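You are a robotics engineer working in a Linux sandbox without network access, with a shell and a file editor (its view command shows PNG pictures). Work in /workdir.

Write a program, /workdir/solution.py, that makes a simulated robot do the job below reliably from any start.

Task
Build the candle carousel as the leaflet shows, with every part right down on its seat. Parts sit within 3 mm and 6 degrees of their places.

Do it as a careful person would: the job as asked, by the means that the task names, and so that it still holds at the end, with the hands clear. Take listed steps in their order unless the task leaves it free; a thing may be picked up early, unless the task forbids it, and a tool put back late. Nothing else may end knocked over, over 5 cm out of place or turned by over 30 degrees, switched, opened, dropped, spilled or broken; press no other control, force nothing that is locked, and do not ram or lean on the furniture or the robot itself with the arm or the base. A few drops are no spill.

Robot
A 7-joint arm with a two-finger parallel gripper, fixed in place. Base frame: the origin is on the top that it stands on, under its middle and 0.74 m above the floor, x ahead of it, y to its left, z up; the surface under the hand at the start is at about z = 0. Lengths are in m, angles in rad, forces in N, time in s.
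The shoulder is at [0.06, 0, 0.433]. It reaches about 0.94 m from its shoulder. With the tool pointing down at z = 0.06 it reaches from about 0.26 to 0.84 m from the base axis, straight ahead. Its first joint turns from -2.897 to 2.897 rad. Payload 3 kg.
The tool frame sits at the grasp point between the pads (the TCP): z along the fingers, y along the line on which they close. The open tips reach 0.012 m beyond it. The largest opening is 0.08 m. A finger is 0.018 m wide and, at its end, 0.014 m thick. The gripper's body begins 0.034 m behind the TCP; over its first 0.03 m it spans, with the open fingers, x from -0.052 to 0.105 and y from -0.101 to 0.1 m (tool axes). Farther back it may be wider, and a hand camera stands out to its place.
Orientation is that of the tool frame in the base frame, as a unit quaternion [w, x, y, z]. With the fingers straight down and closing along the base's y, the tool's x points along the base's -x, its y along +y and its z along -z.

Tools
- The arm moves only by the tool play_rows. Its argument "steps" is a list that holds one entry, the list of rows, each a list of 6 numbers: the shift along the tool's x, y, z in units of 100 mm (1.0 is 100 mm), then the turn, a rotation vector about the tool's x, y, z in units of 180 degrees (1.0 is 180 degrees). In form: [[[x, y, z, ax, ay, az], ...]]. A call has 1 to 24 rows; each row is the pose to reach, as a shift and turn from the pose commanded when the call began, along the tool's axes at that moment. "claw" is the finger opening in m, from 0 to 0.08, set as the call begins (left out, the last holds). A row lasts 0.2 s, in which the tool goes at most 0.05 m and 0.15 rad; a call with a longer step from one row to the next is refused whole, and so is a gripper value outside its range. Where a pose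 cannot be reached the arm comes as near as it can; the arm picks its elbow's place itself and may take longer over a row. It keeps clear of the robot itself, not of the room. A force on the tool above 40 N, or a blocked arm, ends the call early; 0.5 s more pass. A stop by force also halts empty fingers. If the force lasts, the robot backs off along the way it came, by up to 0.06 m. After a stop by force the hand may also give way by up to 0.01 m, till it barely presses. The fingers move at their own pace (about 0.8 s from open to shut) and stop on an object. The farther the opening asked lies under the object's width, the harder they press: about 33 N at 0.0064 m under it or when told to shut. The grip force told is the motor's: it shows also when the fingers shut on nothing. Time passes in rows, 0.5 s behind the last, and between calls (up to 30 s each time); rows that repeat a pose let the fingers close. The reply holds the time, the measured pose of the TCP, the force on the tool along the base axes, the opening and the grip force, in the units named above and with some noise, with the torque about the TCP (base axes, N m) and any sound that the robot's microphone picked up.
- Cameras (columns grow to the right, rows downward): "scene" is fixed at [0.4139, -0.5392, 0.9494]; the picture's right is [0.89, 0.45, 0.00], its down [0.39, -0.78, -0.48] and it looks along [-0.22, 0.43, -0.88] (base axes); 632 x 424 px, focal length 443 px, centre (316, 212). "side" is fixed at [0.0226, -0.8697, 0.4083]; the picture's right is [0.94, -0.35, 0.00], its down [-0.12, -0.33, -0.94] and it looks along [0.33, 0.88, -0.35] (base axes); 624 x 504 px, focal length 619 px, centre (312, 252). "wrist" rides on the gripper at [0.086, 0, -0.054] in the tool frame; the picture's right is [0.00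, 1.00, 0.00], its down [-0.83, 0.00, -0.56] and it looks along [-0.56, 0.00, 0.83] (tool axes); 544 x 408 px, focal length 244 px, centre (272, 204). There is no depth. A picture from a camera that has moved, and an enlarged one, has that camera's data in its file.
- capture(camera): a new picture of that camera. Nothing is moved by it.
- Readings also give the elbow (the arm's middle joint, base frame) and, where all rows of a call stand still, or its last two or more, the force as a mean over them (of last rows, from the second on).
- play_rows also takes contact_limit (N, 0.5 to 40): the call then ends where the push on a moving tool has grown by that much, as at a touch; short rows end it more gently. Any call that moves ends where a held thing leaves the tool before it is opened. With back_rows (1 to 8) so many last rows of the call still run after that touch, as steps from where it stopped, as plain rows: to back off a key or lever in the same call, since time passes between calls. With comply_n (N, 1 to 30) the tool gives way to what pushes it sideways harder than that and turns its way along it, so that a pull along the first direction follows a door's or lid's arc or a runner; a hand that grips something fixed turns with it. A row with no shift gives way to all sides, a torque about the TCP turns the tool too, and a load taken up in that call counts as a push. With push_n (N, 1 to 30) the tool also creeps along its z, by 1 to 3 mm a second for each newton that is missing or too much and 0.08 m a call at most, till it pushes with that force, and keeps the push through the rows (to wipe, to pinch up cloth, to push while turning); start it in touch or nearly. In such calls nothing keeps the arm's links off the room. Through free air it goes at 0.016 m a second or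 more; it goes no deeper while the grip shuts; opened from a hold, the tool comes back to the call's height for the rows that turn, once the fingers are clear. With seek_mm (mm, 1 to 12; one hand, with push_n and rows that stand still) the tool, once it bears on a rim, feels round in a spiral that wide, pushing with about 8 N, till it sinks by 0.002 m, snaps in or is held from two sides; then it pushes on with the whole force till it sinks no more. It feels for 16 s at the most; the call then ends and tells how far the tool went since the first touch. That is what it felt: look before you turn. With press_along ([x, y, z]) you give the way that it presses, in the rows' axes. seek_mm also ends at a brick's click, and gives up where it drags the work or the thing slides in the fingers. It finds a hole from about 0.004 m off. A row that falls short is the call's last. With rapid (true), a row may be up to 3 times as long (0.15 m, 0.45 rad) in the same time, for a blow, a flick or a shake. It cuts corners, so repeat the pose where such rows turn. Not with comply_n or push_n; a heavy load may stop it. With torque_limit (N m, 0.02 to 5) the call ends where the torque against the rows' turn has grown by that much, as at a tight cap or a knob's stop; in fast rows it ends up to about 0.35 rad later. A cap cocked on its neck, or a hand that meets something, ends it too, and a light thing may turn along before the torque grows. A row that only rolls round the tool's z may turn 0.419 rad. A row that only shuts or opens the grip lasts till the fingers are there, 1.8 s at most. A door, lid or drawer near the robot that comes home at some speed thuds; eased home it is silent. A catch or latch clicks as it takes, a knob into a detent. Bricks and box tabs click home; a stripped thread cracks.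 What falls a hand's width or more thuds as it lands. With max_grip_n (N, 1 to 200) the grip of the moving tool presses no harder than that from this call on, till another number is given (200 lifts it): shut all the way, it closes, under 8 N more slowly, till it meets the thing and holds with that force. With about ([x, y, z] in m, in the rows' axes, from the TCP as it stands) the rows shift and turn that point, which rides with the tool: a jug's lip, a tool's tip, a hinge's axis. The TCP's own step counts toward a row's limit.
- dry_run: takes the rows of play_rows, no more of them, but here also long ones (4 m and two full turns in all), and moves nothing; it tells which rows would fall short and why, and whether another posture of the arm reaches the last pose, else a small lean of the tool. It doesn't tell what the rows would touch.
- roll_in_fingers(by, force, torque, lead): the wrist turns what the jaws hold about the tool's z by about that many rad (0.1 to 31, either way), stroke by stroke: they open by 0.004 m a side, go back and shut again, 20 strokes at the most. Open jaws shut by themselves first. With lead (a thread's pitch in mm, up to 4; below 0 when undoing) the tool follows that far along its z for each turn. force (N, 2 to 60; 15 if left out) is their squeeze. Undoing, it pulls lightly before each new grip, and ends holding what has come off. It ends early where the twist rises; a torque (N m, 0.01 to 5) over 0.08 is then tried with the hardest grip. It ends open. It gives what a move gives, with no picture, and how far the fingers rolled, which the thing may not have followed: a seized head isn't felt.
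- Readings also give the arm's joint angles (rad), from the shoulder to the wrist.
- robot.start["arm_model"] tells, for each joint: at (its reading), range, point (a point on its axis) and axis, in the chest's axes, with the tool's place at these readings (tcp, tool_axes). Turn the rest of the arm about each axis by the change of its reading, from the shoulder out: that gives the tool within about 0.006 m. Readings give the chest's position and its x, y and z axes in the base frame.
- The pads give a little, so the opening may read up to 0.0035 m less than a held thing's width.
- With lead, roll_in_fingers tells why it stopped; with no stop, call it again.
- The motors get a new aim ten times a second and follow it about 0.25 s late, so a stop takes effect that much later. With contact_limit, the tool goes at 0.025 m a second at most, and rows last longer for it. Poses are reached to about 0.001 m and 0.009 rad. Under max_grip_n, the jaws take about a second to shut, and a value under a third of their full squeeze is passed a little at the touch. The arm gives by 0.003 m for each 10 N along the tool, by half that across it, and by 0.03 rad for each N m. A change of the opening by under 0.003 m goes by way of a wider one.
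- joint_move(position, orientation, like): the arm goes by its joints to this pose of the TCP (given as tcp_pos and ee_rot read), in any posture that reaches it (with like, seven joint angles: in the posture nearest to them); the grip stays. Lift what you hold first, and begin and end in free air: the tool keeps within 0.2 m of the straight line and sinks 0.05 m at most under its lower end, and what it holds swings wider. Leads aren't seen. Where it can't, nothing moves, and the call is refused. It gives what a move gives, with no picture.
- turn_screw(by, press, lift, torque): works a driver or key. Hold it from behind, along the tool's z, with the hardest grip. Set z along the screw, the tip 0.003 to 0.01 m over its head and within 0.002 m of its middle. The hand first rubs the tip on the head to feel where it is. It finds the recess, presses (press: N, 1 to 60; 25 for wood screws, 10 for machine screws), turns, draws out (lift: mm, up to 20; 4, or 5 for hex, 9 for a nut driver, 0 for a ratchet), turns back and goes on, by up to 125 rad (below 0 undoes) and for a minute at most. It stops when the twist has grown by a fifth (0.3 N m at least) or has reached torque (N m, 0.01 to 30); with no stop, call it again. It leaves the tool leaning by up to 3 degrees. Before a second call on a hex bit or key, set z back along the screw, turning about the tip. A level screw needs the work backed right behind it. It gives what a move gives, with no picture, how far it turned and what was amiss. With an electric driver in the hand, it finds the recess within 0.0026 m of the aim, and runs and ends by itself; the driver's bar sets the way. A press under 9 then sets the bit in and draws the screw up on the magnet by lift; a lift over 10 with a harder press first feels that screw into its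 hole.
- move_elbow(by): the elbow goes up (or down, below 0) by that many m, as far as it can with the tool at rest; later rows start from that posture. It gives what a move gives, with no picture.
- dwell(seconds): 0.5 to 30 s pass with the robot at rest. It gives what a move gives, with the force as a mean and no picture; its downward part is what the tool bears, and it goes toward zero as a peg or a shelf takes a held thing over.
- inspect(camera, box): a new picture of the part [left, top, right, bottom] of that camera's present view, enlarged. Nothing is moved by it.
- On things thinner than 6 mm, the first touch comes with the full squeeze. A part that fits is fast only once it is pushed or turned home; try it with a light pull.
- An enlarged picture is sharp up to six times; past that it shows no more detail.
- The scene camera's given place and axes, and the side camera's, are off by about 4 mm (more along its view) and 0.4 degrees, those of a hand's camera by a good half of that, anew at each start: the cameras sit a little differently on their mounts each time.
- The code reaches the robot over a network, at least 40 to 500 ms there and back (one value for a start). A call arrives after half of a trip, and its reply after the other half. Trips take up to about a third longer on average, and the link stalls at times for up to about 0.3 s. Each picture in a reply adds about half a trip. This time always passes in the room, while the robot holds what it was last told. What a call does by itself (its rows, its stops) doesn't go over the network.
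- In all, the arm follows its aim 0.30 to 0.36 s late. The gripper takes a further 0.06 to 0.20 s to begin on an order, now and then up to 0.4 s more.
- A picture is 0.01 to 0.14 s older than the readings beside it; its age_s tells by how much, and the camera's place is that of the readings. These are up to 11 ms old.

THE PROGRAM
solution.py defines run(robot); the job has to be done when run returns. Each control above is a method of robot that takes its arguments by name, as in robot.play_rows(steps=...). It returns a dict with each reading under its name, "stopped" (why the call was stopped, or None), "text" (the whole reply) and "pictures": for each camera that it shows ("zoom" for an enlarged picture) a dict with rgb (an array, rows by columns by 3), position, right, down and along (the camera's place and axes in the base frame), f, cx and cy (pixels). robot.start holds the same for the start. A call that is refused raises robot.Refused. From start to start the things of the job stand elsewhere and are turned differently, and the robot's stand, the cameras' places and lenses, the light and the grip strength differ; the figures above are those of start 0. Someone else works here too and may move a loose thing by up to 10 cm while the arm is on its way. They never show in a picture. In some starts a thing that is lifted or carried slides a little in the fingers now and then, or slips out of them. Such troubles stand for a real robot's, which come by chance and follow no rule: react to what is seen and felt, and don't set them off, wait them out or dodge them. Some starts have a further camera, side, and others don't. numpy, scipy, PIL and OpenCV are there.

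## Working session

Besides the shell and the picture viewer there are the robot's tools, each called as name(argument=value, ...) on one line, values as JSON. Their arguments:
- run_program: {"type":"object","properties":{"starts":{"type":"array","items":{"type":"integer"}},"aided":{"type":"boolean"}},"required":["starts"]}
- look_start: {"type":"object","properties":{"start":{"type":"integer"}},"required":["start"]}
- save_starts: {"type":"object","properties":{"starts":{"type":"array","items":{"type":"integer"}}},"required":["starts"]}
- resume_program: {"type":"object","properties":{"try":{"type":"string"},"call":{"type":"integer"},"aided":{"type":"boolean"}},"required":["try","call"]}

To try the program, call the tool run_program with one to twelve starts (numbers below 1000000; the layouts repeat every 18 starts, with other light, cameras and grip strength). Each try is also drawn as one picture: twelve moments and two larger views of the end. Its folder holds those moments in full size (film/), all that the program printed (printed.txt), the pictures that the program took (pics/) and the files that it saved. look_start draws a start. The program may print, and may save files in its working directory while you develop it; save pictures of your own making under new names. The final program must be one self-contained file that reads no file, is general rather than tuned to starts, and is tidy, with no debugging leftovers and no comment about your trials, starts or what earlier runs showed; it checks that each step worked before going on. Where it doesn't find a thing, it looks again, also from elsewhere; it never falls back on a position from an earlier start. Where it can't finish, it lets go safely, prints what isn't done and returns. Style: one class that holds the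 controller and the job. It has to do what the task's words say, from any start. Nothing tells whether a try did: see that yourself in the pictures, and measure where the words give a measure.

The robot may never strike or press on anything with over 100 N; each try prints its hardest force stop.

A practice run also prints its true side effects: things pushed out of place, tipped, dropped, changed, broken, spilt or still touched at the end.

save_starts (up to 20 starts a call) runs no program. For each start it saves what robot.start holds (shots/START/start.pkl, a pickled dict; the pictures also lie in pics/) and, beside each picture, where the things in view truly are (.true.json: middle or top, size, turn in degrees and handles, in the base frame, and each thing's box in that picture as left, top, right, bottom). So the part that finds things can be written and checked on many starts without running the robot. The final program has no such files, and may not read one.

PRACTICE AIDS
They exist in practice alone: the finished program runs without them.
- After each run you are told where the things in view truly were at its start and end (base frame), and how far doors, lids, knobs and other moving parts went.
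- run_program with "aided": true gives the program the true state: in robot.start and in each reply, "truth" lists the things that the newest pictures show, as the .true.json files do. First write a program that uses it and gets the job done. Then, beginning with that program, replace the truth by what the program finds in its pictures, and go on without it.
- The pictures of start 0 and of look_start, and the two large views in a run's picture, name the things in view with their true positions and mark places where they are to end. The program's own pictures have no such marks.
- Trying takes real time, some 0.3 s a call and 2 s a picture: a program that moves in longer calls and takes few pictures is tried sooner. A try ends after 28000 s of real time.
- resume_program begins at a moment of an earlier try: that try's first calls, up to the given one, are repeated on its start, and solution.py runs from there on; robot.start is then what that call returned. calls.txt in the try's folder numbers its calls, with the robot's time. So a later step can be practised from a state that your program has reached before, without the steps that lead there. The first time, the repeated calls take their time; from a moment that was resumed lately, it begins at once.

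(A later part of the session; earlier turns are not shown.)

```bash
cd /workdir; cat > lib0.py <<'EOF'
import numpy as np, pickle, cv2, time
from scipy.spatial.transform import Rotation as Rot
def R_of(q): return Rot.from_quat([q[1],q[2],q[3],q[0]]).as_matrix()
DOWN=np.diag([-1.,1,-1])
def Rz(a): return Rot.from_rotvec([0,0,a]).as_matrix()
def Ry(a): return Rot.from_rotvec([0,a,0]).as_matrix()
class C:
    def __init__(s,robot):
        s.r=robot; s.last=robot.start
        s.p=np.array(s.last['tcp_pos']); s.R=R_of(s.last['ee_rot']); s.n=0
    def go(s,p,R=None,**kw):
        p=np.array(p,float); R=s.R if R is None else R
        d=s.R.T@(p-s.p); rv=Rot.from_matrix(s.R.T@R).as_rotvec()
        n=max(1,int(np.ceil(max(np.linalg.norm(d)/0.04,np.linalg.norm(rv)/0.14))))
        if n>23:
            s.go((p+s.p)/2,s.R@Rot.from_rotvec(rv/2).as_matrix(),**kw); return s.go(p,R,**kw)
        rows=[list(d*k/n*10)+list(rv*k/n/np.pi) for k in range(1,n+1)]
        t=time.time()
        s.last=s.r.play_rows(steps=[rows],**kw)
        s.p=p; s.R=R
        print('go',np.round(p,4),'->',s.last['tcp_pos'],np.round(Rot.from_matrix(R.T@R_of(s.last['ee_rot'])).as_rotvec(),4),s.last['stopped'],s.last['joint angles'],list(s.last['pictures']),round(time.time()-t,2),s.last['time_s'])
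        return s.last
    def shot(s,cam,box=None,name=None):
        t=time.time()
        o=s.r.capture(camera=cam) if box is None else s.r.inspect(camera=cam,box=box)
        s.n+=1
        pickle.dump(o,open(f'{name or s.n}.pkl','wb'))
        print('shot',name or s.n,{k:(v['rgb'].shape,v['f'],v['cx'],v['cy']) for k,v in o['pictures'].items()},round(time.time()-t,2),o['time_s'])
        return o
EOF
cat lib0.py - > solution.py <<'EOF'
def run(robot):
    c=C(robot)
    print([a for a in dir(robot) if not a.startswith('_')])
    o=c.go([0.45,-0.15,0.36]); print(o['text'])
    o=c.shot('wrist'); print(o['text'])
    for r in range(2):
        for k in range(3):
            o=c.shot('wrist',[100+k*110,120+r*90,100+k*110+136,120+r*90+102])
    print(o['text'])
    c.go([0.25,0.07,0.25]); c.shot('wrist'); c.shot('scene');c.shot('side')
    c.go([0.30,0.07,0.25],DOWN@Rz(1.5)); c.shot('wrist'); c.shot('scene');c.shot('side')
EOF
```

```text
(no output)
```

run_program(starts=[0], aided=true)

```text
start 0: the program crashed; ended at 2 s after 2 calls; force stops 0; side effects: none; picture: runs/003_start0/film.png
truly, at the start (base frame, m): carousel base middle [0.275, 0.07, 0.02], turned -90.0 degrees; turntable middle [0.195, -0.159, 0.088], turned -72.0 degrees; fir tree middle [0.217, 0.506, 0.031], turned 87.0 degrees; gnome middle [0.048, 0.363, 0.032], turned 142.0 degrees; turned pillar middle [0.346, 0.429, 0.077], turned -81.0 degrees; candle cup middle [0.199, -0.271, 0.015], turned -32.0 degrees; thin candle middle [0.294, 0.42, 0.048], turned -81.0 degrees; turned pillar middle [0.354, 0.379, 0.077], turned -81.0 degrees; candle cup middle [0.288, -0.438, 0.015], turned -4.0 degrees; thin candle middle [0.303, 0.371, 0.048], turned -81.0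 degrees; turned pillar middle [0.362, 0.33, 0.077], turned -81.0 degrees; candle cup middle [0.103, -0.3, 0.015], turned -90.0 degrees; thin candle middle [0.311, 0.321, 0.048], turned -81.0 degrees; turned pillar middle [0.37, 0.281, 0.077], turned -81.0 degrees; candle cup middle [0.33, -0.079, 0.015], turned -110.0 degrees; thin candle middle [0.319, 0.272, 0.048], turned -81.0 degrees
truly, at the end (base frame, m): carousel base middle [0.275, 0.07, 0.02], turned -90.0 degrees; turntable middle [0.195, -0.159, 0.088], turned -72.0 degrees; fir tree middle [0.217, 0.506, 0.031], turned 87.0 degrees; gnome middle [0.048, 0.363, 0.032], turned 142.0 degrees; turned pillar middle [0.346, 0.429, 0.077], turned -81.0 degrees; candle cup middle [0.199, -0.271, 0.015], turned -32.0 degrees; thin candle middle [0.294, 0.42, 0.048], turned -81.0 degrees; turned pillar middle [0.354, 0.379, 0.077], turned -81.0 degrees; candle cup middle [0.288, -0.438, 0.015], turned -4.0 degrees; thin candle middle [0.303, 0.371, 0.048], turned -81.0 degrees; turned pillar middle [0.362, 0.33, 0.077], turned -81.0 degrees; candle cup middle [0.103, -0.3, 0.015], turned -90.0 degrees; thin candle middle [0.311, 0.321, 0.048], turned -81.0 degrees; turned pillar middle [0.37, 0.281, 0.077], turned -81.0 degrees; candle cup middle [0.33, -0.079, 0.015], turned -110.0 degrees; thin candle middle [0.319, 0.272, 0.048], turned -81.0 degrees
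['Refused', 'start']
go [ 0.45 -0.15  0.36] -> [0.4499, -0.1497, 0.36] [ 0.    -0.004  0.   ] None [-0.888, -0.339, 0.522, 2.585, 0.223, 0.862, -0.538] [] 0.55 1.5
time_s: 1.5
tcp_pos: [0.4499, -0.1497, 0.36]
ee_rot: [0.002, 0.0, 1.0, 0.0]
contact_force: [-0.4, -0.4, 0.4]
moment: [0.02, 0.01, -0.01]
finger_gap: 0.0799
gripper_force: 0.0
joint angles: [-0.888, -0.339, 0.522, 2.585, 0.223, 0.862, -0.538]
elbow: [0.0673, 0.0542, 0.7563]
joints allow a turn about the tool's z of: [3.142, -3.316]
chest position: [-0.0001, -0.0, 0.433]
chest axes: [[1.0, 0.0, 0.0], [0.0, 1.0, 0.0], [0.0, 0.0, 1.0]]
Traceback (most recent call last):
  File "solution.py", line 34, in run
    o=c.shot('wrist'); print(o['text'])
  File "solution.py", line 28, in shot
    print('shot',name or s.n,{k:(v['rgb'].shape,v['f'],v['cx'],v['cy']) for k,v in o['pictures'].items()},round(time.time()-t,2),o['time_s'])
                                                                                                                                 ~^^^^^^^^^^
KeyError: 'time_s'
```

```bash
cd /workdir; sed -i "s/round(time.time()-t,2),o\['time_s'\])/round(time.time()-t,2),list(o))/" lib0.py solution.py
```

```text
(no output)
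```

run_program(starts=[0], aided=true)

```text
start 0: the program ran to its end; ended at 9 s after 16 calls; force stops 0; side effects: none; picture: runs/004_start0/film.png
truly, at the start (base frame, m): carousel base middle [0.275, 0.07, 0.02], turned -90.0 degrees; turntable middle [0.195, -0.159, 0.088], turned -72.0 degrees; fir tree middle [0.217, 0.506, 0.031], turned 87.0 degrees; gnome middle [0.048, 0.363, 0.032], turned 142.0 degrees; turned pillar middle [0.346, 0.429, 0.077], turned -81.0 degrees; candle cup middle [0.199, -0.271, 0.015], turned -32.0 degrees; thin candle middle [0.294, 0.42, 0.048], turned -81.0 degrees; turned pillar middle [0.354, 0.379, 0.077], turned -81.0 degrees; candle cup middle [0.288, -0.438, 0.015], turned -4.0 degrees; thin candle middle [0.303, 0.371, 0.048], turned -81.0 degrees; turned pillar middle [0.362, 0.33, 0.077], turned -81.0 degrees; candle cup middle [0.103, -0.3, 0.015], turned -90.0 degrees; thin candle middle [0.311, 0.321, 0.048], turned -81.0 degrees; turned pillar middle [0.37, 0.281, 0.077], turned -81.0 degrees; candle cup middle [0.33, -0.079, 0.015], turned -110.0 degrees; thin candle middle [0.319, 0.272, 0.048], turned -81.0 degrees
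truly, at the end (base frame, m): carousel base middle [0.275, 0.07, 0.02], turned -90.0 degrees; turntable middle [0.195, -0.159, 0.088], turned -72.0 degrees; fir tree middle [0.217, 0.506, 0.031], turned 87.0 degrees; gnome middle [0.048, 0.363, 0.032], turned 142.0 degrees; turned pillar middle [0.346, 0.429, 0.077], turned -81.0 degrees; candle cup middle [0.199, -0.271, 0.015], turned -32.0 degrees; thin candle middle [0.294, 0.42, 0.048], turned -81.0 degrees; turned pillar middle [0.354, 0.379, 0.077], turned -81.0 degrees; candle cup middle [0.288, -0.438, 0.015], turned -4.0 degrees; thin candle middle [0.303, 0.371, 0.048], turned -81.0 degrees; turned pillar middle [0.362, 0.33, 0.077], turned -81.0 degrees; candle cup middle [0.103, -0.3, 0.015], turned -90.0 degrees; thin candle middle [0.311, 0.321, 0.048], turned -81.0 degrees; turned pillar middle [0.37, 0.281, 0.077], turned -81.0 degrees; candle cup middle [0.33, -0.079, 0.015], turned -110.0 degrees; thin candle middle [0.319, 0.272, 0.048], turned -81.0 degrees
0.   ] None [-0.888, -0.339, 0.52, 2.587, 0.222, 0.862, -0.539] [] 0.62 1.5
time_s: 1.5
tcp_pos: [0.4494, -0.1503, 0.3601]
ee_rot: [0.002, 0.0, 1.0, 0.001]
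contact_force: [-0.4, -0.4, 0.3]
moment: [0.02, 0.0, -0.01]
finger_gap: 0.0799
gripper_force: 0.0
joint angles: [-0.888, -0.339, 0.52, 2.587, 0.222, 0.862, -0.539]
elbow: [0.0673, 0.0542, 0.7563]
joints allow a turn about the tool's z of: [3.142, -3.316]
chest position: [-0.0001, -0.0, 0.433]
chest axes: [[1.0, 0.0, 0.0], [0.0, 1.0, 0.0], [0.0, 0.0, 1.0]]
shot 1 {'wrist': ((408, 544, 3), 243.7, 272.0, 204.0)} 0.44 ['stopped', 'text', 'taken', 'truth', 'pictures']
taken
shot 2 {'zoom': ((408, 544, 3), 974.8, 688.0, 336.0)} 0.33 ['stopped', 'text', '4.00 times; it has an f, cx and cy of its own', 'truth', 'pictures']
shot 3 {'zoom': ((408, 544, 3), 974.8, 248.0, 336.0)} 0.32 ['stopped', 'text', '4.00 times; it has an f, cx and cy of its own', 'truth', 'pictures']
shot 4 {'zoom': ((408, 544, 3), 974.8, -192.0, 336.0)} 0.3 ['stopped', 'text', '4.00 times; it has an f, cx and cy of its own', 'truth', 'pictures']
shot 5 {'zoom': ((408, 544, 3), 974.8, 688.0, -24.0)} 0.3 ['stopped', 'text', '4.00 times; it has an f, cx and cy of its own', 'truth', 'pictures']
shot 6 {'zoom': ((408, 544, 3), 974.8, 248.0, -24.0)} 0.34 ['stopped', 'text', '4.00 times; it has an f, cx and cy of its own', 'truth', 'pictures']
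shot 7 {'zoom': ((408, 544, 3), 974.8, -192.0, -24.0)} 0.31 ['stopped', 'text', '4.00 times; it has an f, cx and cy of its own', 'truth', 'pictures']
4.00 times; it has an f, cx and cy of its own
go [0.25 0.07 0.25] -> [0.3101, 0.0048, 0.282] [0. 0. 0.] None [-0.974, -1.723, 1.337, 3.035, 1.354, 1.747, -0.866] [] 1.13 5.1
shot 8 {'wrist': ((408, 544, 3), 243.7, 272.0, 204.0)} 0.51 ['stopped', 'text', 'taken', 'truth', 'pictures']
shot 9 {'scene': ((424, 632, 3), 442.9, 316.0, 212.0)} 0.4 ['stopped', 'text', 'taken', 'truth', 'pictures']
shot 10 {'side': ((504, 624, 3), 618.7, 312.0, 252.0)} 0.42 ['stopped', 'text', 'taken', 'truth', 'pictures']
go [0.3  0.07 0.25] -> [0.3602, 0.0038, 0.2822] [ 0.0071 -0.0012  0.0029] None [-1.11, -1.408, 1.325, 2.889, 1.286, 1.478, 0.639] [] 1.19 8.4
shot 11 {'wrist': ((408, 544, 3), 243.7, 272.0, 204.0)} 0.6 ['stopped', 'text', 'taken', 'truth', 'pictures']
shot 12 {'scene': ((424, 632, 3), 442.9, 316.0, 212.0)} 0.39 ['stopped', 'text', 'taken', 'truth', 'pictures']
shot 13 {'side': ((504, 624, 3), 618.7, 312.0, 252.0)} 0.41 ['stopped', 'text', 'taken', 'truth', 'pictures']
```

```bash
cd /workdir; ls runs/004_start0 runs/004_start0/*/; cat runs/004_start0/calls.txt; python3 -c "
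import pickle,numpy as np,cv2
L=lambda i:list(pickle.load(open(f'runs/004_start0/{i}.pkl','rb'))['pictures'].values())[0]['rgb']
im=np.vstack([np.hstack([L(2+3*r+k)[:360 if r==0 else 408,:440 if k<2 else 544] for k in range(3)]) for r in range(2)])
cv2.imwrite('v/a.png',im[::-1,::-1,::-1])
cv2.imwrite('v/b.png',np.vstack([np.hstack([cv2.resize(L(8+3*r+k),(600,440)) for k in range(3)]) for r in range(2)])[...,::-1])
"
```

```text
runs/004_start0:
1.pkl
10.pkl
11.pkl
12.pkl
13.pkl
2.pkl
3.pkl
4.pkl
5.pkl
6.pkl
7.pkl
8.pkl
9.pkl
calls.txt
film
film.png
pics
printed.txt
solution.py

runs/004_start0/film/:
00_0s.png
01_0s.png
02_5s.png
03_5s.png
04_5s.png
05_5s.png
06_5s.png
07_9s.png
08_9s.png
09_9s.png
10_9s.png
11_9s.png

runs/004_start0/pics/:
000_scene.json
000_scene.png
000_side.json
000_side.png
000_wrist.json
000_wrist.png
002_wrist.json
002_wrist.png
003_zoom.json
003_zoom.png
004_zoom.json
004_zoom.png
005_zoom.json
005_zoom.png
006_zoom.json
006_zoom.png
007_zoom.json
007_zoom.png
008_zoom.json
008_zoom.png
011_wrist.json
011_wrist.png
012_scene.json
012_scene.png
013_side.json
013_side.png
015_wrist.json
015_wrist.png
016_scene.json
016_scene.png
017_side.json
017_side.png
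1 1.5 s play_rows
2 1.6 s capture
3 1.7 s inspect
4 1.9 s inspect
5 2.0 s inspect
6 2.1 s inspect
7 2.2 s inspect
8 2.4 s inspect
9 5.1 s play_rows
10 5.2 s capture
11 5.3 s capture
12 5.4 s capture
13 8.4 s play_rows
14 8.5 s capture
15 8.6 s capture
16 8.8 s capture
```

View /workdir/v/a.png

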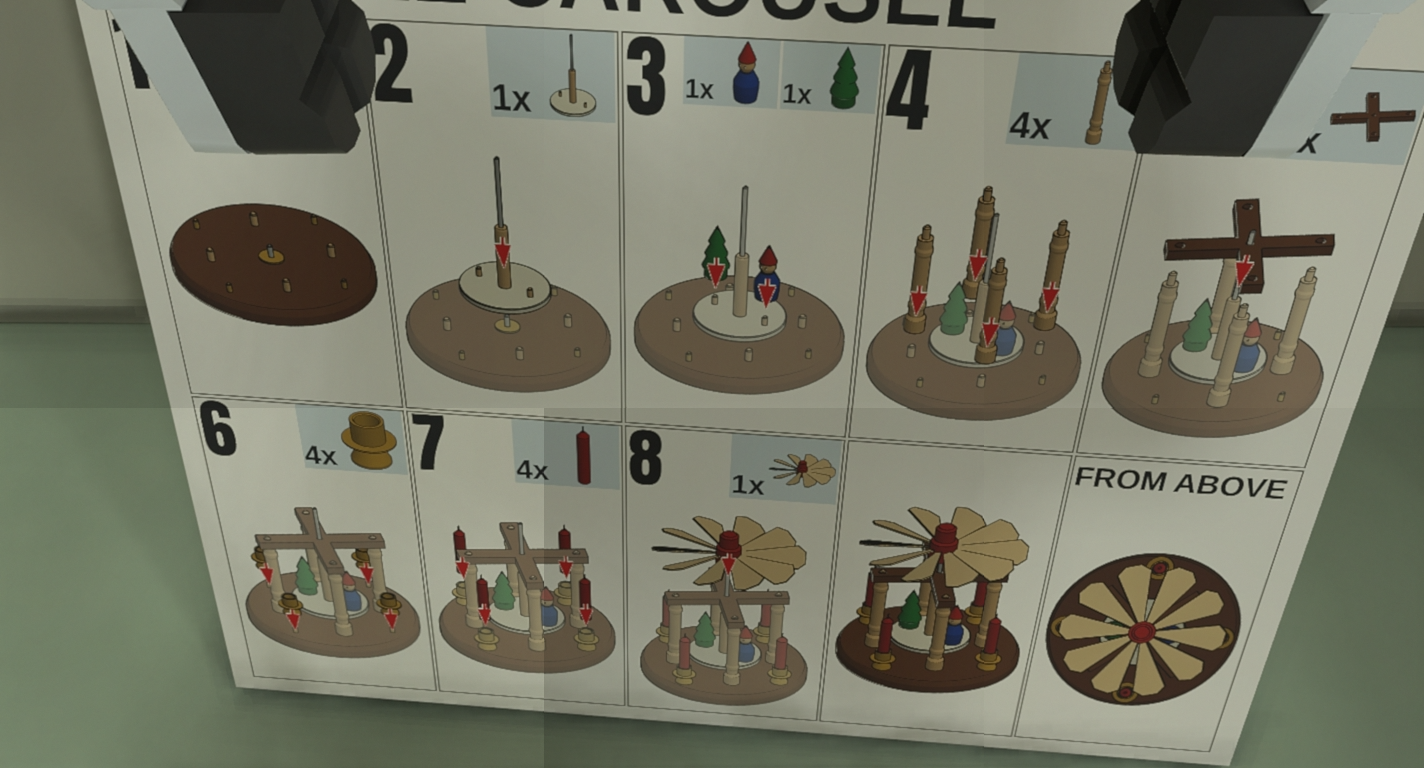

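View /workdir/v/b.png

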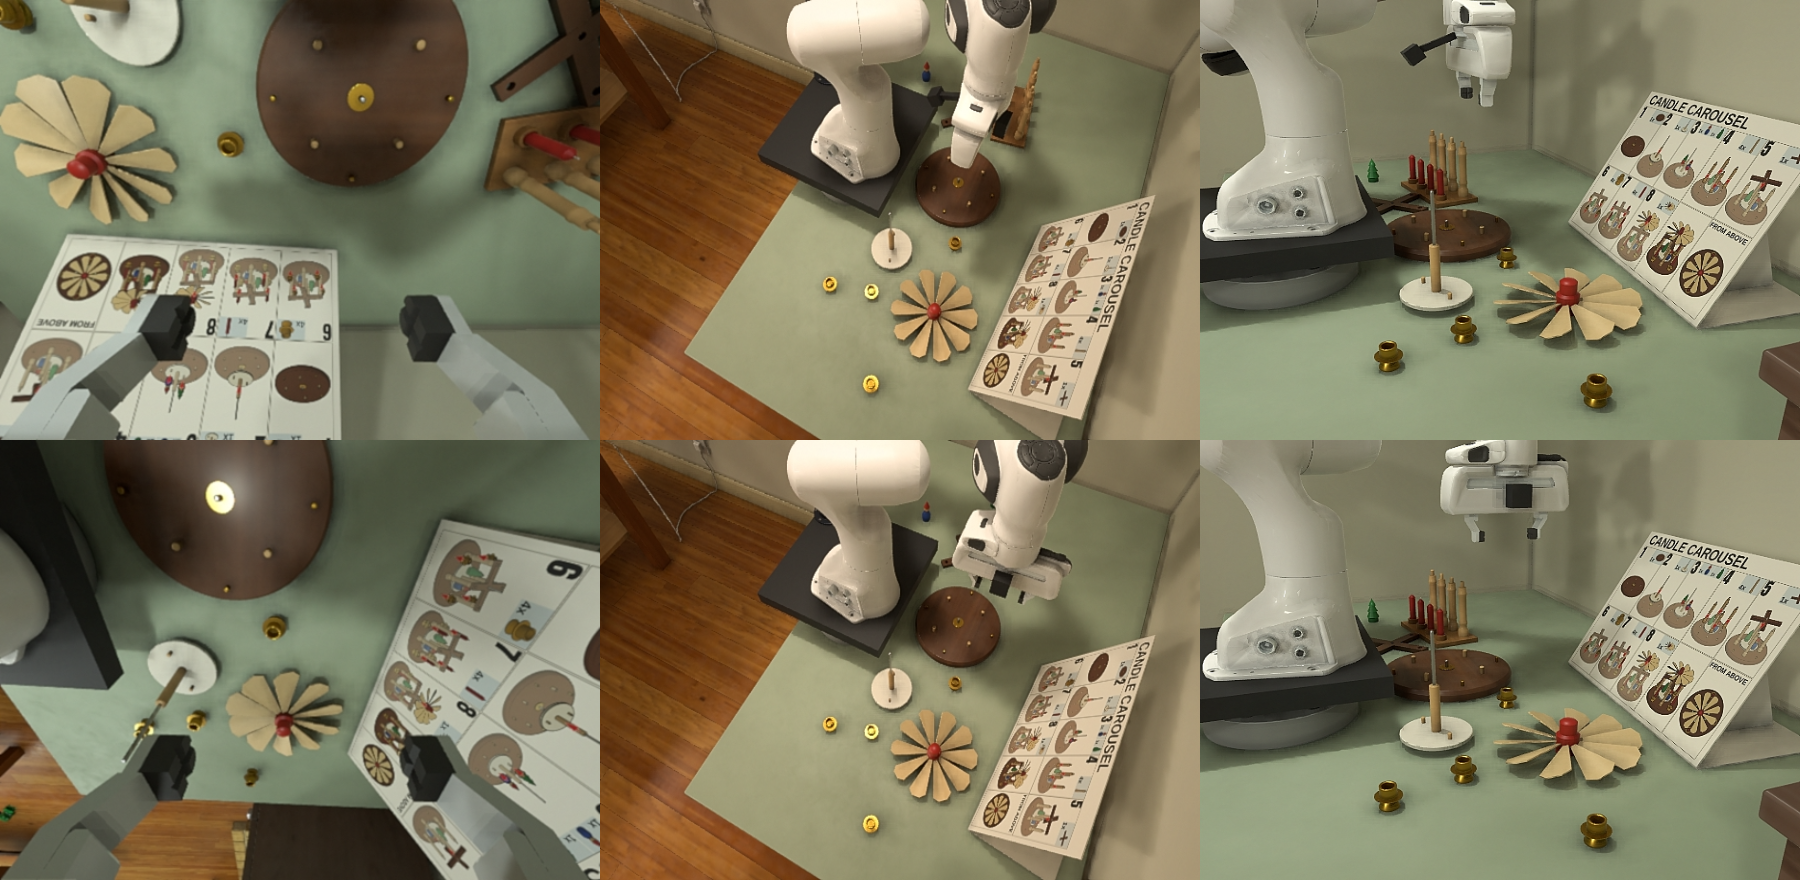

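```bash
cd /workdir; cat >> lib0.py <<'EOF'
    def zoom(s,cam,P,size,name):
        pic=s.r.start['pictures'][cam] if cam!='wrist' else s.r.capture(camera='wrist')['pictures']['wrist']
        d=np.array(P)-pic['position']; z=d@pic['along']
        u=pic['cx']+pic['f']*(d@pic['right'])/z; v=pic['cy']+pic['f']*(d@pic['down'])/z
        H,W=pic['rgb'].shape[:2]
        h=min(H,max(H/6,size*pic['f']/z)); w=h*W/H
        l=np.clip(u-w/2,0,W-w); t=np.clip(v-h/2,0,H-h)
        return s.shot(cam,[float(l),float(t),float(l+w),float(t+h)],name)
    def sync(s):
        s.p=np.array(s.last['tcp_pos']); s.R=R_of(s.last['ee_rot'])
EOF
sed -i "s/^        print('shot'.*$//" lib0.py
cat lib0.py - > solution.py <<'EOF'
def run(robot):
    c=C(robot)
    print(robot.start['truth'][0] if isinstance(robot.start['truth'],list) else robot.start['truth'])
    c.zoom('side',[0.275,0.07,0.02],0.2,'base')
    c.zoom('side',[0.195,-0.159,0.088],0.2,'tt')
    c.zoom('side',[0.195,-0.159,0.03],0.1,'tt2')
    c.zoom('side',[0.288,-0.438,0.015],0.05,'cup')
    c.zoom('side',[0.34,-0.25,0.025],0.2,'fan')
    c.zoom('side',[0.34,-0.25,0.025],0.05,'fan2')
    c.zoom('side',[0.34,0.33,0.07],0.18,'rack')
    c.zoom('side',[0.217,0.506,0.03],0.05,'tree')
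    c.go([0.45,-0.15,0.36])
    c.go([0.25,-0.38,0.2])
    for k,a in enumerate([0.43,0.43-1.57,0.43-3.14]):
        c.go([0.25,-0.38,0.2],DOWN@Rz(a)); c.shot('side',name=f'hand{k}'); c.zoom('side',[0.25,-0.38,0.28],0.24,f'handz{k}');c.zoom('scene',[0.25,-0.38,0.28],0.3,f'hands{k}')
        pickle.dump(c.last,open(f'handpose{k}.pkl','wb'))
    c.go([0.25,-0.38,0.2],DOWN)
    c.go([0.37,-0.15,0.2],DOWN)
    c.go([0.36,0.07,0.15],DOWN,claw=0.0)
    c.go([0.35,0.07,0.06],DOWN,claw=0.0)
    o=c.go([0.35,0.07,0.02],DOWN,contact_limit=4); print(o['text']); c.sync()
    o=c.go([0.35,0.09,c.p[2]],DOWN,push_n=10); print(o['text']); c.sync()
    print(c.shot('scene')['truth'][0])
    o=c.go([0.38,0.09,c.p[2]],DOWN,push_n=10); print(o['text']); c.sync()
    print(c.shot('scene')['truth'][0])
    c.go([0.38,0.09,0.15],DOWN)
EOF
```

```text
(no output)
```

run_program(starts=[0], aided=true)

```text
start 0: the program ran to its end; ended at 30 s after 32 calls; force stops 1, the hardest at 40 N; side effects: none; picture: runs/005_start0/film.png
truly, at the start (base frame, m): carousel base middle [0.275, 0.07, 0.02], turned -90.0 degrees; turntable middle [0.195, -0.159, 0.088], turned -72.0 degrees; fir tree middle [0.217, 0.506, 0.031], turned 87.0 degrees; gnome middle [0.048, 0.363, 0.032], turned 142.0 degrees; turned pillar middle [0.346, 0.429, 0.077], turned -81.0 degrees; candle cup middle [0.199, -0.271, 0.015], turned -32.0 degrees; thin candle middle [0.294, 0.42, 0.048], turned -81.0 degrees; turned pillar middle [0.354, 0.379, 0.077], turned -81.0 degrees; candle cup middle [0.288, -0.438, 0.015], turned -4.0 degrees; thin candle middle [0.303, 0.371, 0.048], turned -81.0 degrees; turned pillar middle [0.362, 0.33, 0.077], turned -81.0 degrees; candle cup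 middle [0.103, -0.3, 0.015], turned -90.0 degrees; thin candle middle [0.311, 0.321, 0.048], turned -81.0 degrees; turned pillar middle [0.37, 0.281, 0.077], turned -81.0 degrees; candle cup middle [0.33, -0.079, 0.015], turned -110.0 degrees; thin candle middle [0.319, 0.272, 0.048], turned -81.0 degrees
truly, at the end (base frame, m): carousel base middle [0.298, 0.07, 0.02], turned -87.0 degrees; turntable middle [0.195, -0.159, 0.088], turned -72.0 degrees; fir tree middle [0.217, 0.506, 0.031], turned 87.0 degrees; gnome middle [0.048, 0.363, 0.032], turned 142.0 degrees; turned pillar middle [0.346, 0.429, 0.077], turned -81.0 degrees; candle cup middle [0.199, -0.271, 0.015], turned -32.0 degrees; thin candle middle [0.294, 0.42, 0.048], turned -81.0 degrees; turned pillar middle [0.354, 0.379, 0.077], turned -81.0 degrees; candle cup middle [0.288, -0.438, 0.015], turned -4.0 degrees; thin candle middle [0.303, 0.371, 0.048], turned -81.0 degrees; turned pillar middle [0.362, 0.33, 0.077], turned -81.0 degrees; candle cup middle [0.103, -0.3, 0.015], turned -90.0 degrees; thin candle middle [0.311, 0.321, 0.048], turned -81.0 degrees; turned pillar middle [0.37, 0.281, 0.077], turned -81.0 degrees; candle cup middle [0.33, -0.079, 0.015], turned -110.0 degrees; thin candle middle [0.319, 0.272, 0.048], turned -81.0 degrees
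-0.001, 1.0, -0.002]
contact_force: [-0.1, 0.4, 0.4]
moment: [0.02, -0.04, -0.02]
finger_gap: 0.0
gripper_force: 25.9
joint angles: [0.681, 0.789, -0.559, 2.702, -0.991, -0.463, 1.204]
elbow: [0.2982, 0.1373, 0.6089]
joints allow a turn about the tool's z of: [2.967, -5.061]
chest position: [-0.0001, -0.0, 0.433]
chest axes: [[1.0, 0.0, 0.0], [0.0, 1.0, 0.0], [0.0, 0.0, 1.0]]
stopped in row 1: the force on the tool changed by as much as was asked; the commanded pose now lies on the row's line, as far along as the tool got
go [0.35   0.09   0.0353] -> [0.351, 0.0841, 0.0352] [-0.006  0.006 -0.002] stopped in row 1: the force on the tool passed its limit at 40 N (the readings are from after the stop); the commanded pose is now the measured one [0.663, 0.77, -0.522, 2.69, -1.004, -0.431, 1.229] [] 0.57 27.6
time_s: 27.6
tcp_pos: [0.351, 0.0841, 0.0352]
ee_rot: [-0.003, -0.001, 1.0, 0.003]
contact_force: [-1.5, 0.5, 1.4]
moment: [0.0, -0.02, -0.02]
finger_gap: 0.0
gripper_force: 25.7
joint angles: [0.663, 0.77, -0.522, 2.69, -1.004, -0.431, 1.229]
elbow: [0.299, 0.1364, 0.6082]
joints allow a turn about the tool's z of: [2.967, -5.061]
chest position: [-0.0001, -0.0, 0.433]
chest axes: [[1.0, 0.0001, 0.0], [-0.0001, 1.0, 0.0], [0.0, 0.0, 1.0]]
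stops so far: 1, the hardest at 40 N
stopped in row 1: the force on the tool passed its limit at 40 N (the readings are from after the stop); the commanded pose is now the measured one
{'name': 'carousel base', 'centre': [0.275, 0.07, 0.019], 'size': [0.226, 0.226, 0.039], 'yaw': -90.0, 'tilt': 0, 'foot_top_z': [0.0, 0.039]}
go [0.38   0.09   0.0352] -> [0.3787, 0.0898, 0.0351] [ 0.002 -0.002 -0.002] None [0.534, 0.728, -0.426, 2.608, -1.093, -0.314, 1.278] [] 0.57 28.6
time_s: 28.6
tcp_pos: [0.3787, 0.0898, 0.0351]
ee_rot: [0.001, -0.001, 1.0, -0.001]
contact_force: [-5.0, 1.4, 8.4]
moment: [0.01, 0.12, -0.03]
finger_gap: 0.0
gripper_force: 0.1
joint angles: [0.534, 0.728, -0.426, 2.608, -1.093, -0.314, 1.278]
elbow: [0.3069, 0.1081, 0.6187]
joints allow a turn about the tool's z of: [3.142, -5.236]
chest position: [-0.0001, -0.0, 0.433]
chest axes: [[1.0, 0.0, 0.0001], [0.0, 1.0, 0.0], [-0.0001, 0.0, 1.0]]
stops so far: 1, the hardest at 40 N
{'name': 'carousel base', 'centre': [0.298, 0.07, 0.019], 'size': [0.226, 0.226, 0.039], 'yaw': -87.0, 'tilt': 0, 'foot_top_z': [0.0, 0.039]}
go [0.38 0.09 0.15] -> [0.3825, 0.0886, 0.148] [ 0.    -0.004  0.004] None [-0.332, 0.204, 0.417, 2.854, -0.703, 0.127, 0.78] [] 0.81 30.1
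```

```bash
cd /workdir; cat > vw.py <<'EOF'
import pickle,numpy as np,cv2
def P(run,n): return list(pickle.load(open(f'runs/{run}/{n}.pkl','rb'))['pictures'].values())[0]
def grid(ims,cols,out,size=None):
    if size: ims=[cv2.resize(i,size,interpolation=cv2.INTER_AREA) for i in ims]
    H=max(i.shape[0] for i in ims);W=max(i.shape[1] for i in ims)
    rows=(len(ims)+cols-1)//cols
    o=np.zeros((rows*H,cols*W,3),np.uint8)
    for k,i in enumerate(ims): o[k//cols*H:k//cols*H+i.shape[0],k%cols*W:k%cols*W+i.shape[1]]=i
    cv2.imwrite(out,o[...,::-1])
EOF
python3 -c "
from vw import *
grid([P('005_start0',n)['rgb'] for n in 'base tt cup fan2 rack tree'.split()],3,'v/a.png')
grid([P('005_start0',n)['rgb'] for n in 'handz0 handz1 handz2'.split()],3,'v/b.png')
"; grep ^go runs/005_start0/printed.txt | cut -c1-200
```

```text
go [ 0.45 -0.15  0.36] -> [0.4496, -0.1503, 0.36] [ 0.    -0.004  0.   ] None [-0.888, -0.339, 0.522, 2.587, 0.222, 0.862, -0.539] [] 0.93 2.6
go [ 0.25 -0.38  0.2 ] -> [0.2497, -0.3806, 0.199] [-0.002 -0.002  0.   ] None [-1.215, 0.133, 0.099, 2.644, -0.031, 0.367, -1.086] [] 1.24 5.1
go [ 0.25 -0.38  0.2 ] -> [0.2505, -0.3795, 0.1996] [-0.0004 -0.002   0.0013] None [-1.15, 0.129, 0.042, 2.648, -0.014, 0.365, -0.667] [] 0.93 6.6
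go [ 0.25 -0.38  0.2 ] -> [0.2501, -0.3796, 0.1995] [ 0.0006  0.0028 -0.0005] None [-1.386, 0.134, 0.26, 2.648, -0.099, 0.367, -2.176] [] 1.22 10.1
go [ 0.25 -0.38  0.2 ] -> [0.2495, -0.3792, 0.199] [ 0.0004  0.002  -0.0003] None [-1.74, 0.159, 0.586, 2.646, -0.239, 0.372, -3.646] [] 1.53 13.7
go [ 0.25 -0.38  0.2 ] -> [0.2495, -0.3804, 0.1996] [0. 0. 0.] None [-1.304, 0.133, 0.182, 2.646, -0.068, 0.367, -1.061] [] 2.3 18.8
go [ 0.37 -0.15  0.2 ] -> [0.3705, -0.1504, 0.1998] [0.004 0.    0.   ] None [-0.909, -0.045, 0.476, 2.897, 0.061, 0.284, -0.49] [] 0.93 20.9
go [0.36 0.07 0.15] -> [0.3609, 0.0696, 0.1513] [0.006 0.    0.004] None [-0.312, 0.141, 0.363, 2.937, -0.648, 0.091, 0.695] [] 0.68 22.8
go [0.35 0.07 0.06] -> [0.3489, 0.0713, 0.0609] [ 0.002  0.    -0.002] None [0.656, 0.672, -0.579, 2.735, -1.108, -0.387, 1.258] [] 0.55 24.4
go [0.35 0.07 0.02] -> [0.3495, 0.0718, 0.0353] [ 0.004  0.    -0.002] stopped in row 1: the force on the tool changed by as much as was asked; the commanded pose now lies on the row's line, as far al
go [0.35   0.09   0.0353] -> [0.351, 0.0841, 0.0352] [-0.006  0.006 -0.002] stopped in row 1: the force on the tool passed its limit at 40 N (the readings are from after the stop); the commanded pose 
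go [0.38   0.09   0.0352] -> [0.3787, 0.0898, 0.0351] [ 0.002 -0.002 -0.002] None [0.534, 0.728, -0.426, 2.608, -1.093, -0.314, 1.278] [] 0.57 28.6
go [0.38 0.09 0.15] -> [0.3825, 0.0886, 0.148] [ 0.    -0.004  0.004] None [-0.332, 0.204, 0.417, 2.854, -0.703, 0.127, 0.78] [] 0.81 30.1
```

View /workdir/v/a.png

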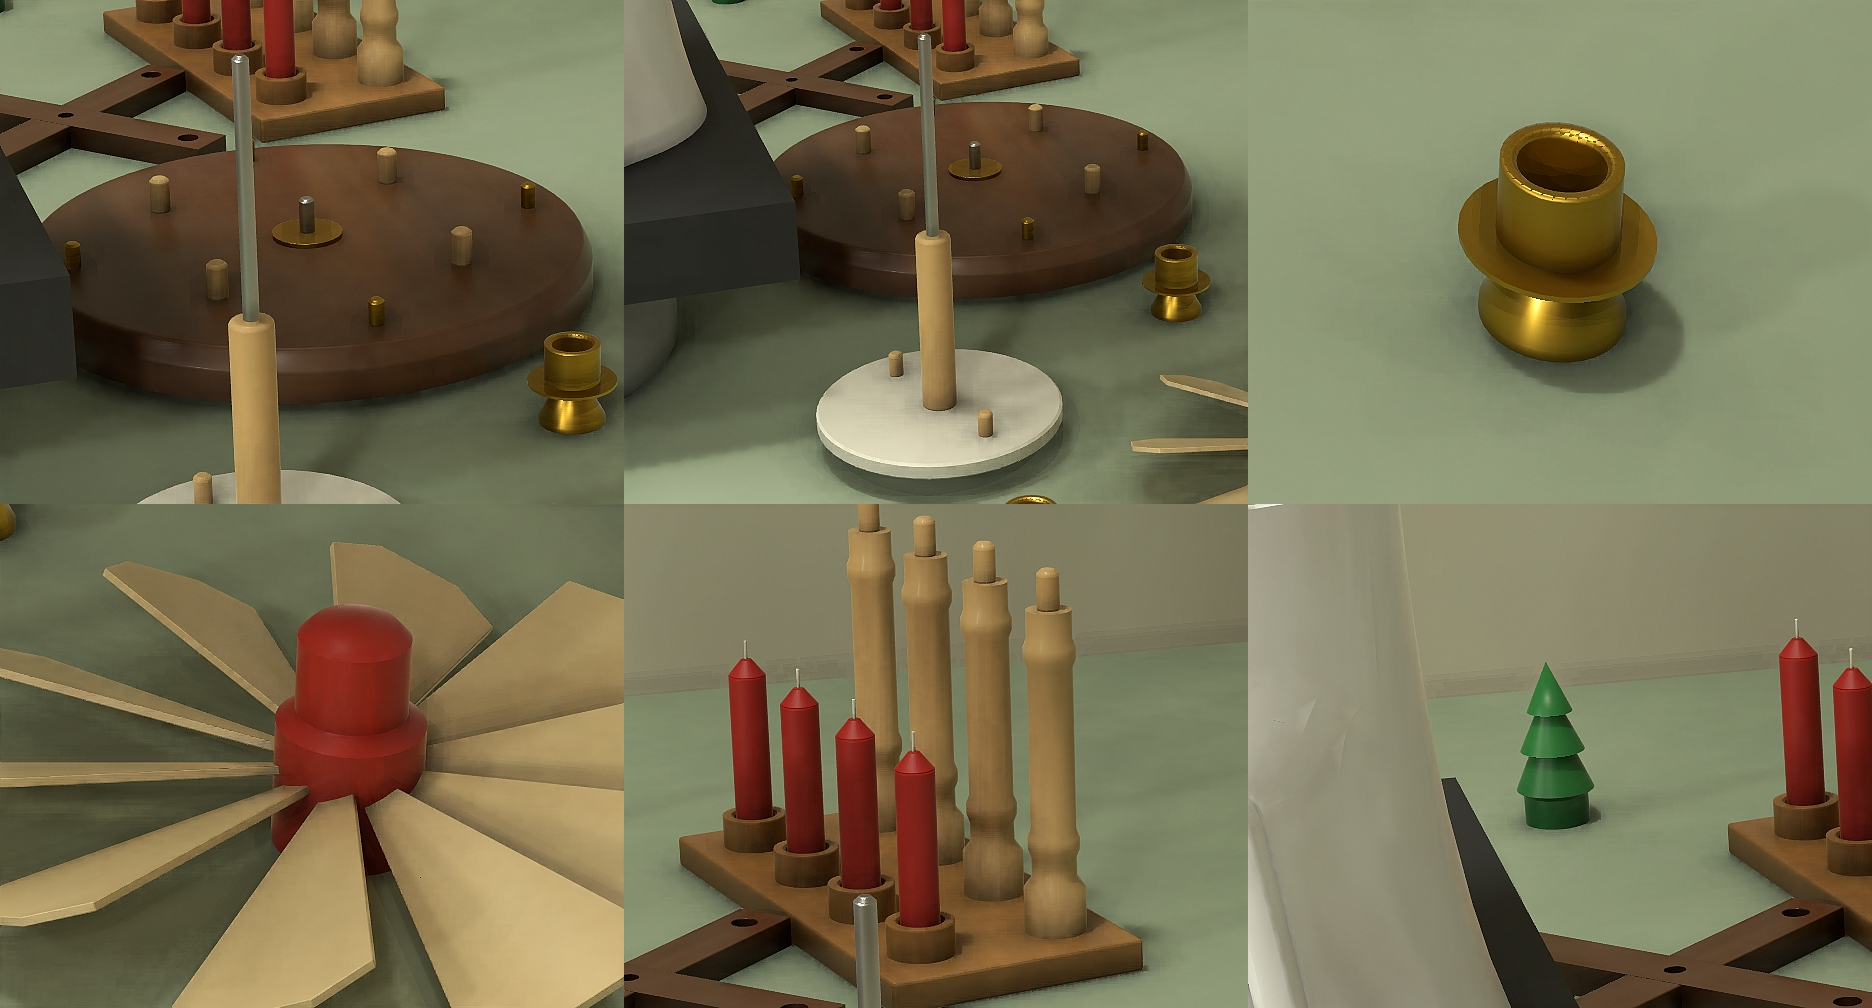

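View /workdir/v/b.png

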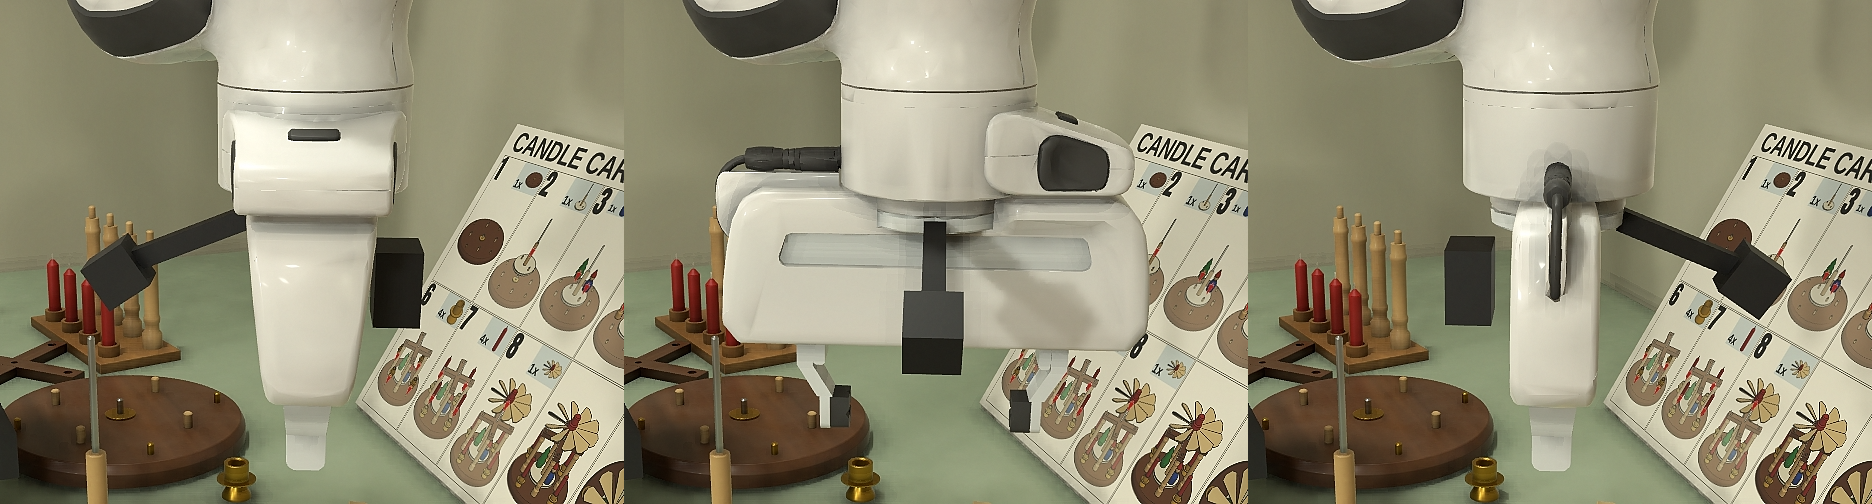

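```bash
cd /workdir; cat > kin0.py <<'EOF'
import pickle,numpy as np
from scipy.spatial.transform import Rotation as Rot
np.set_printoptions(precision=4,suppress=True,linewidth=160)
def poe(m,q):
    T=np.eye(4); out=[]
    for j in range(7):
        a=np.array(m['axis'][j]);a/=np.linalg.norm(a);p=np.array(m['point'][j])
        out.append((T[:3,:3]@p+T[:3,3],T[:3,:3]@a))
        R=Rot.from_rotvec(a*(q[j]-m['at'][j])).as_matrix()
        E=np.eye(4);E[:3,:3]=R;E[:3,3]=p-R@p;T=T@E
    return out,T[:3,:3]@m['tcp']+T[:3,3],T[:3,:3]@np.array(m['tool_axes']).T
for i in range(18):
    s=pickle.load(open(f'shots/{i}/start.pkl','rb'));m=s['arm_model']
    o,p,R=poe(m,np.zeros(7))
    if i==0:
        for a in o: print(a)
        print(R)
    print(i,s['chest position'],p,s['joint angles'])
EOF
python3 kin0.py
```

```text
(array([0.06, 0.  , 0.  ]), array([0., 0., 1.]))
(array([0.06, 0.  , 0.  ]), array([0.0001, 1.    , 0.    ]))
(array([ 0.06  , -0.    ,  0.3161]), array([ 0.0001, -0.    ,  1.    ]))
(array([0.1425, 0.    , 0.316 ]), array([ 0.0001,  1.    , -0.    ]))
(array([0.06  , 0.    , 0.7001]), array([0.0001, 0.    , 1.    ]))
(array([0.06  , 0.    , 0.7001]), array([ 0.0002,  1.    , -0.    ]))
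(array([-0.028 , -0.    ,  0.8071]), array([-0., -0.,  1.]))
[[ 1.      0.0001 -0.    ]
 [-0.0001  1.     -0.    ]
 [ 0.      0.      1.    ]]
0 [-0.0001, -0.0, 0.433] [-0.028  -0.      0.9071] [-0.876, 0.134, 0.646, 2.435, -0.143, 0.602, -0.117]
1 [-0.0, 0.0, 0.4331] [-0.0281 -0.0001  0.9071] [0.759, 0.103, 0.019, 2.503, -0.003, 0.536, 0.78]
2 [0.0, 0.0001, 0.4329] [-0.028  -0.0001  0.907 ] [0.147, -0.18, -0.281, 2.59, -0.075, 0.726, -0.075]
3 [0.0, 0.0001, 0.4329] [-0.0279  0.      0.9071] [0.714, -0.077, 0.066, 2.704, 0.01, 0.513, 0.771]
4 [-0.0001, 0.0001, 0.4331] [-0.0281  0.      0.9071] [0.131, -0.202, -0.286, 2.604, -0.086, 0.733, -0.087]
5 [-0.0, 0.0001, 0.4329] [-0.028  0.     0.907] [0.093, -0.291, -0.295, 2.71, -0.127, 0.716, -0.093]
6 [-0.0001, -0.0001, 0.4332] [-0.028   0.0001  0.907 ] [0.264, -0.23, 0.033, 2.55, 0.01, 0.822, 0.29]
7 [-0.0001, 0.0, 0.4328] [-0.028   0.      0.9069] [1.297, -0.033, 0.021, 2.388, 0.002, 0.787, 1.316]
8 [-0.0, -0.0002, 0.433] [-0.0282 -0.      0.9069] [1.237, -0.056, 0.03, 2.419, 0.002, 0.778, 1.265]
9 [0.0001, 0.0, 0.433] [-0.0281 -0.      0.9071] [-0.661, -0.031, -0.009, 2.457, 0.0, 0.716, -0.67]
10 [0.0001, -0.0001, 0.433] [-0.0279  0.      0.907 ] [0.567, -0.047, 0.028, 2.414, 0.002, 0.775, 0.595]
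11 [-0.0001, -0.0, 0.4328] [-0.0279  0.      0.907 ] [0.784, 0.0, 0.014, 2.592, 0.0, 0.55, 0.798]
12 [0.0001, 0.0, 0.4331] [-0.0281  0.      0.9071] [0.733, 0.026, 0.012, 2.304, 0.0, 0.813, 0.745]
13 [-0.0, 0.0001, 0.4329] [-0.0279  0.      0.907 ] [0.796, -0.026, 0.016, 2.564, 0.0, 0.604, 0.812]
14 [-0.0001, -0.0001, 0.433] [-0.0279 -0.      0.907 ] [-0.204, -0.422, -0.002, 2.765, -0.002, 0.799, -0.204]
15 [0.0001, 0.0, 0.4329] [-0.0279  0.      0.907 ] [0.161, -0.119, -0.206, 2.519, -0.035, 0.738, -0.017]
16 [0.0001, -0.0, 0.433] [-0.0281 -0.0001  0.907 ] [0.18, -0.079, -0.183, 2.639, -0.026, 0.579, 0.019]
17 [0.0, -0.0, 0.4332] [-0.0279  0.0001  0.9071] [1.068, -0.321, 0.609, 2.608, 0.25, 0.817, 1.48]
```

```bash
cd /workdir; cat >> vw.py <<'EOF'
def proj(pic,X):
    d=np.asarray(X)-pic['position']; z=d@pic['along']
    return np.stack([pic['cx']+pic['f']*(d@pic['right'])/z,pic['cy']+pic['f']*(d@pic['down'])/z],-1)
def ortho(pic,z=0,x0=-0.3,x1=0.9,y0=-0.8,y1=1.1,s=0.004,g=0.1):
    X,Y=np.meshgrid(np.arange(x1,x0,-s),np.arange(y1,y0,-s),indexing='ij')
    W=np.stack([X,Y,X*0+z],-1)
    uv=proj(pic,W).astype(np.float32)-0.5
    uv[(W-pic['position'])@pic['along']<0]=-5
    im=cv2.remap(pic['rgb'],uv[...,0],uv[...,1],cv2.INTER_LINEAR)
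    o=im.copy()
    for x in np.arange(np.ceil(x0/g)*g,x1,g):
        r=int(round((x1-x)/s)); cv2.line(o,(0,r),(9999,r),(255,255,0),1); cv2.putText(im,f'{x:.2f}',(0,r),0,0.35,(255,255,255))
    for y in np.arange(np.ceil(y0/g)*g,y1,g):
        r=int(round((y1-y)/s)); cv2.line(o,(r,0),(r,9999),(255,255,0),1); cv2.putText(im,f'{y:.2f}'.replace('0.','.'),(r,10),0,0.3,(255,255,255))
    return cv2.addWeighted(im,0.8,o,0.2,0)
def S(i): return pickle.load(open(f'shots/{i}/start.pkl','rb'))
EOF
python3 -c "
from vw import *
grid([ortho(S(i)['pictures']['scene'],s=0.003) for i in (0,1,5,9,13,17)]+[ortho(S(i)['pictures']['scene'],0.1,-0.3,0.3,-0.45,0.45,0.0015,0.05) for i in (0,6,10)],3,'v/a.png')
"
```

```text
(no output)
```

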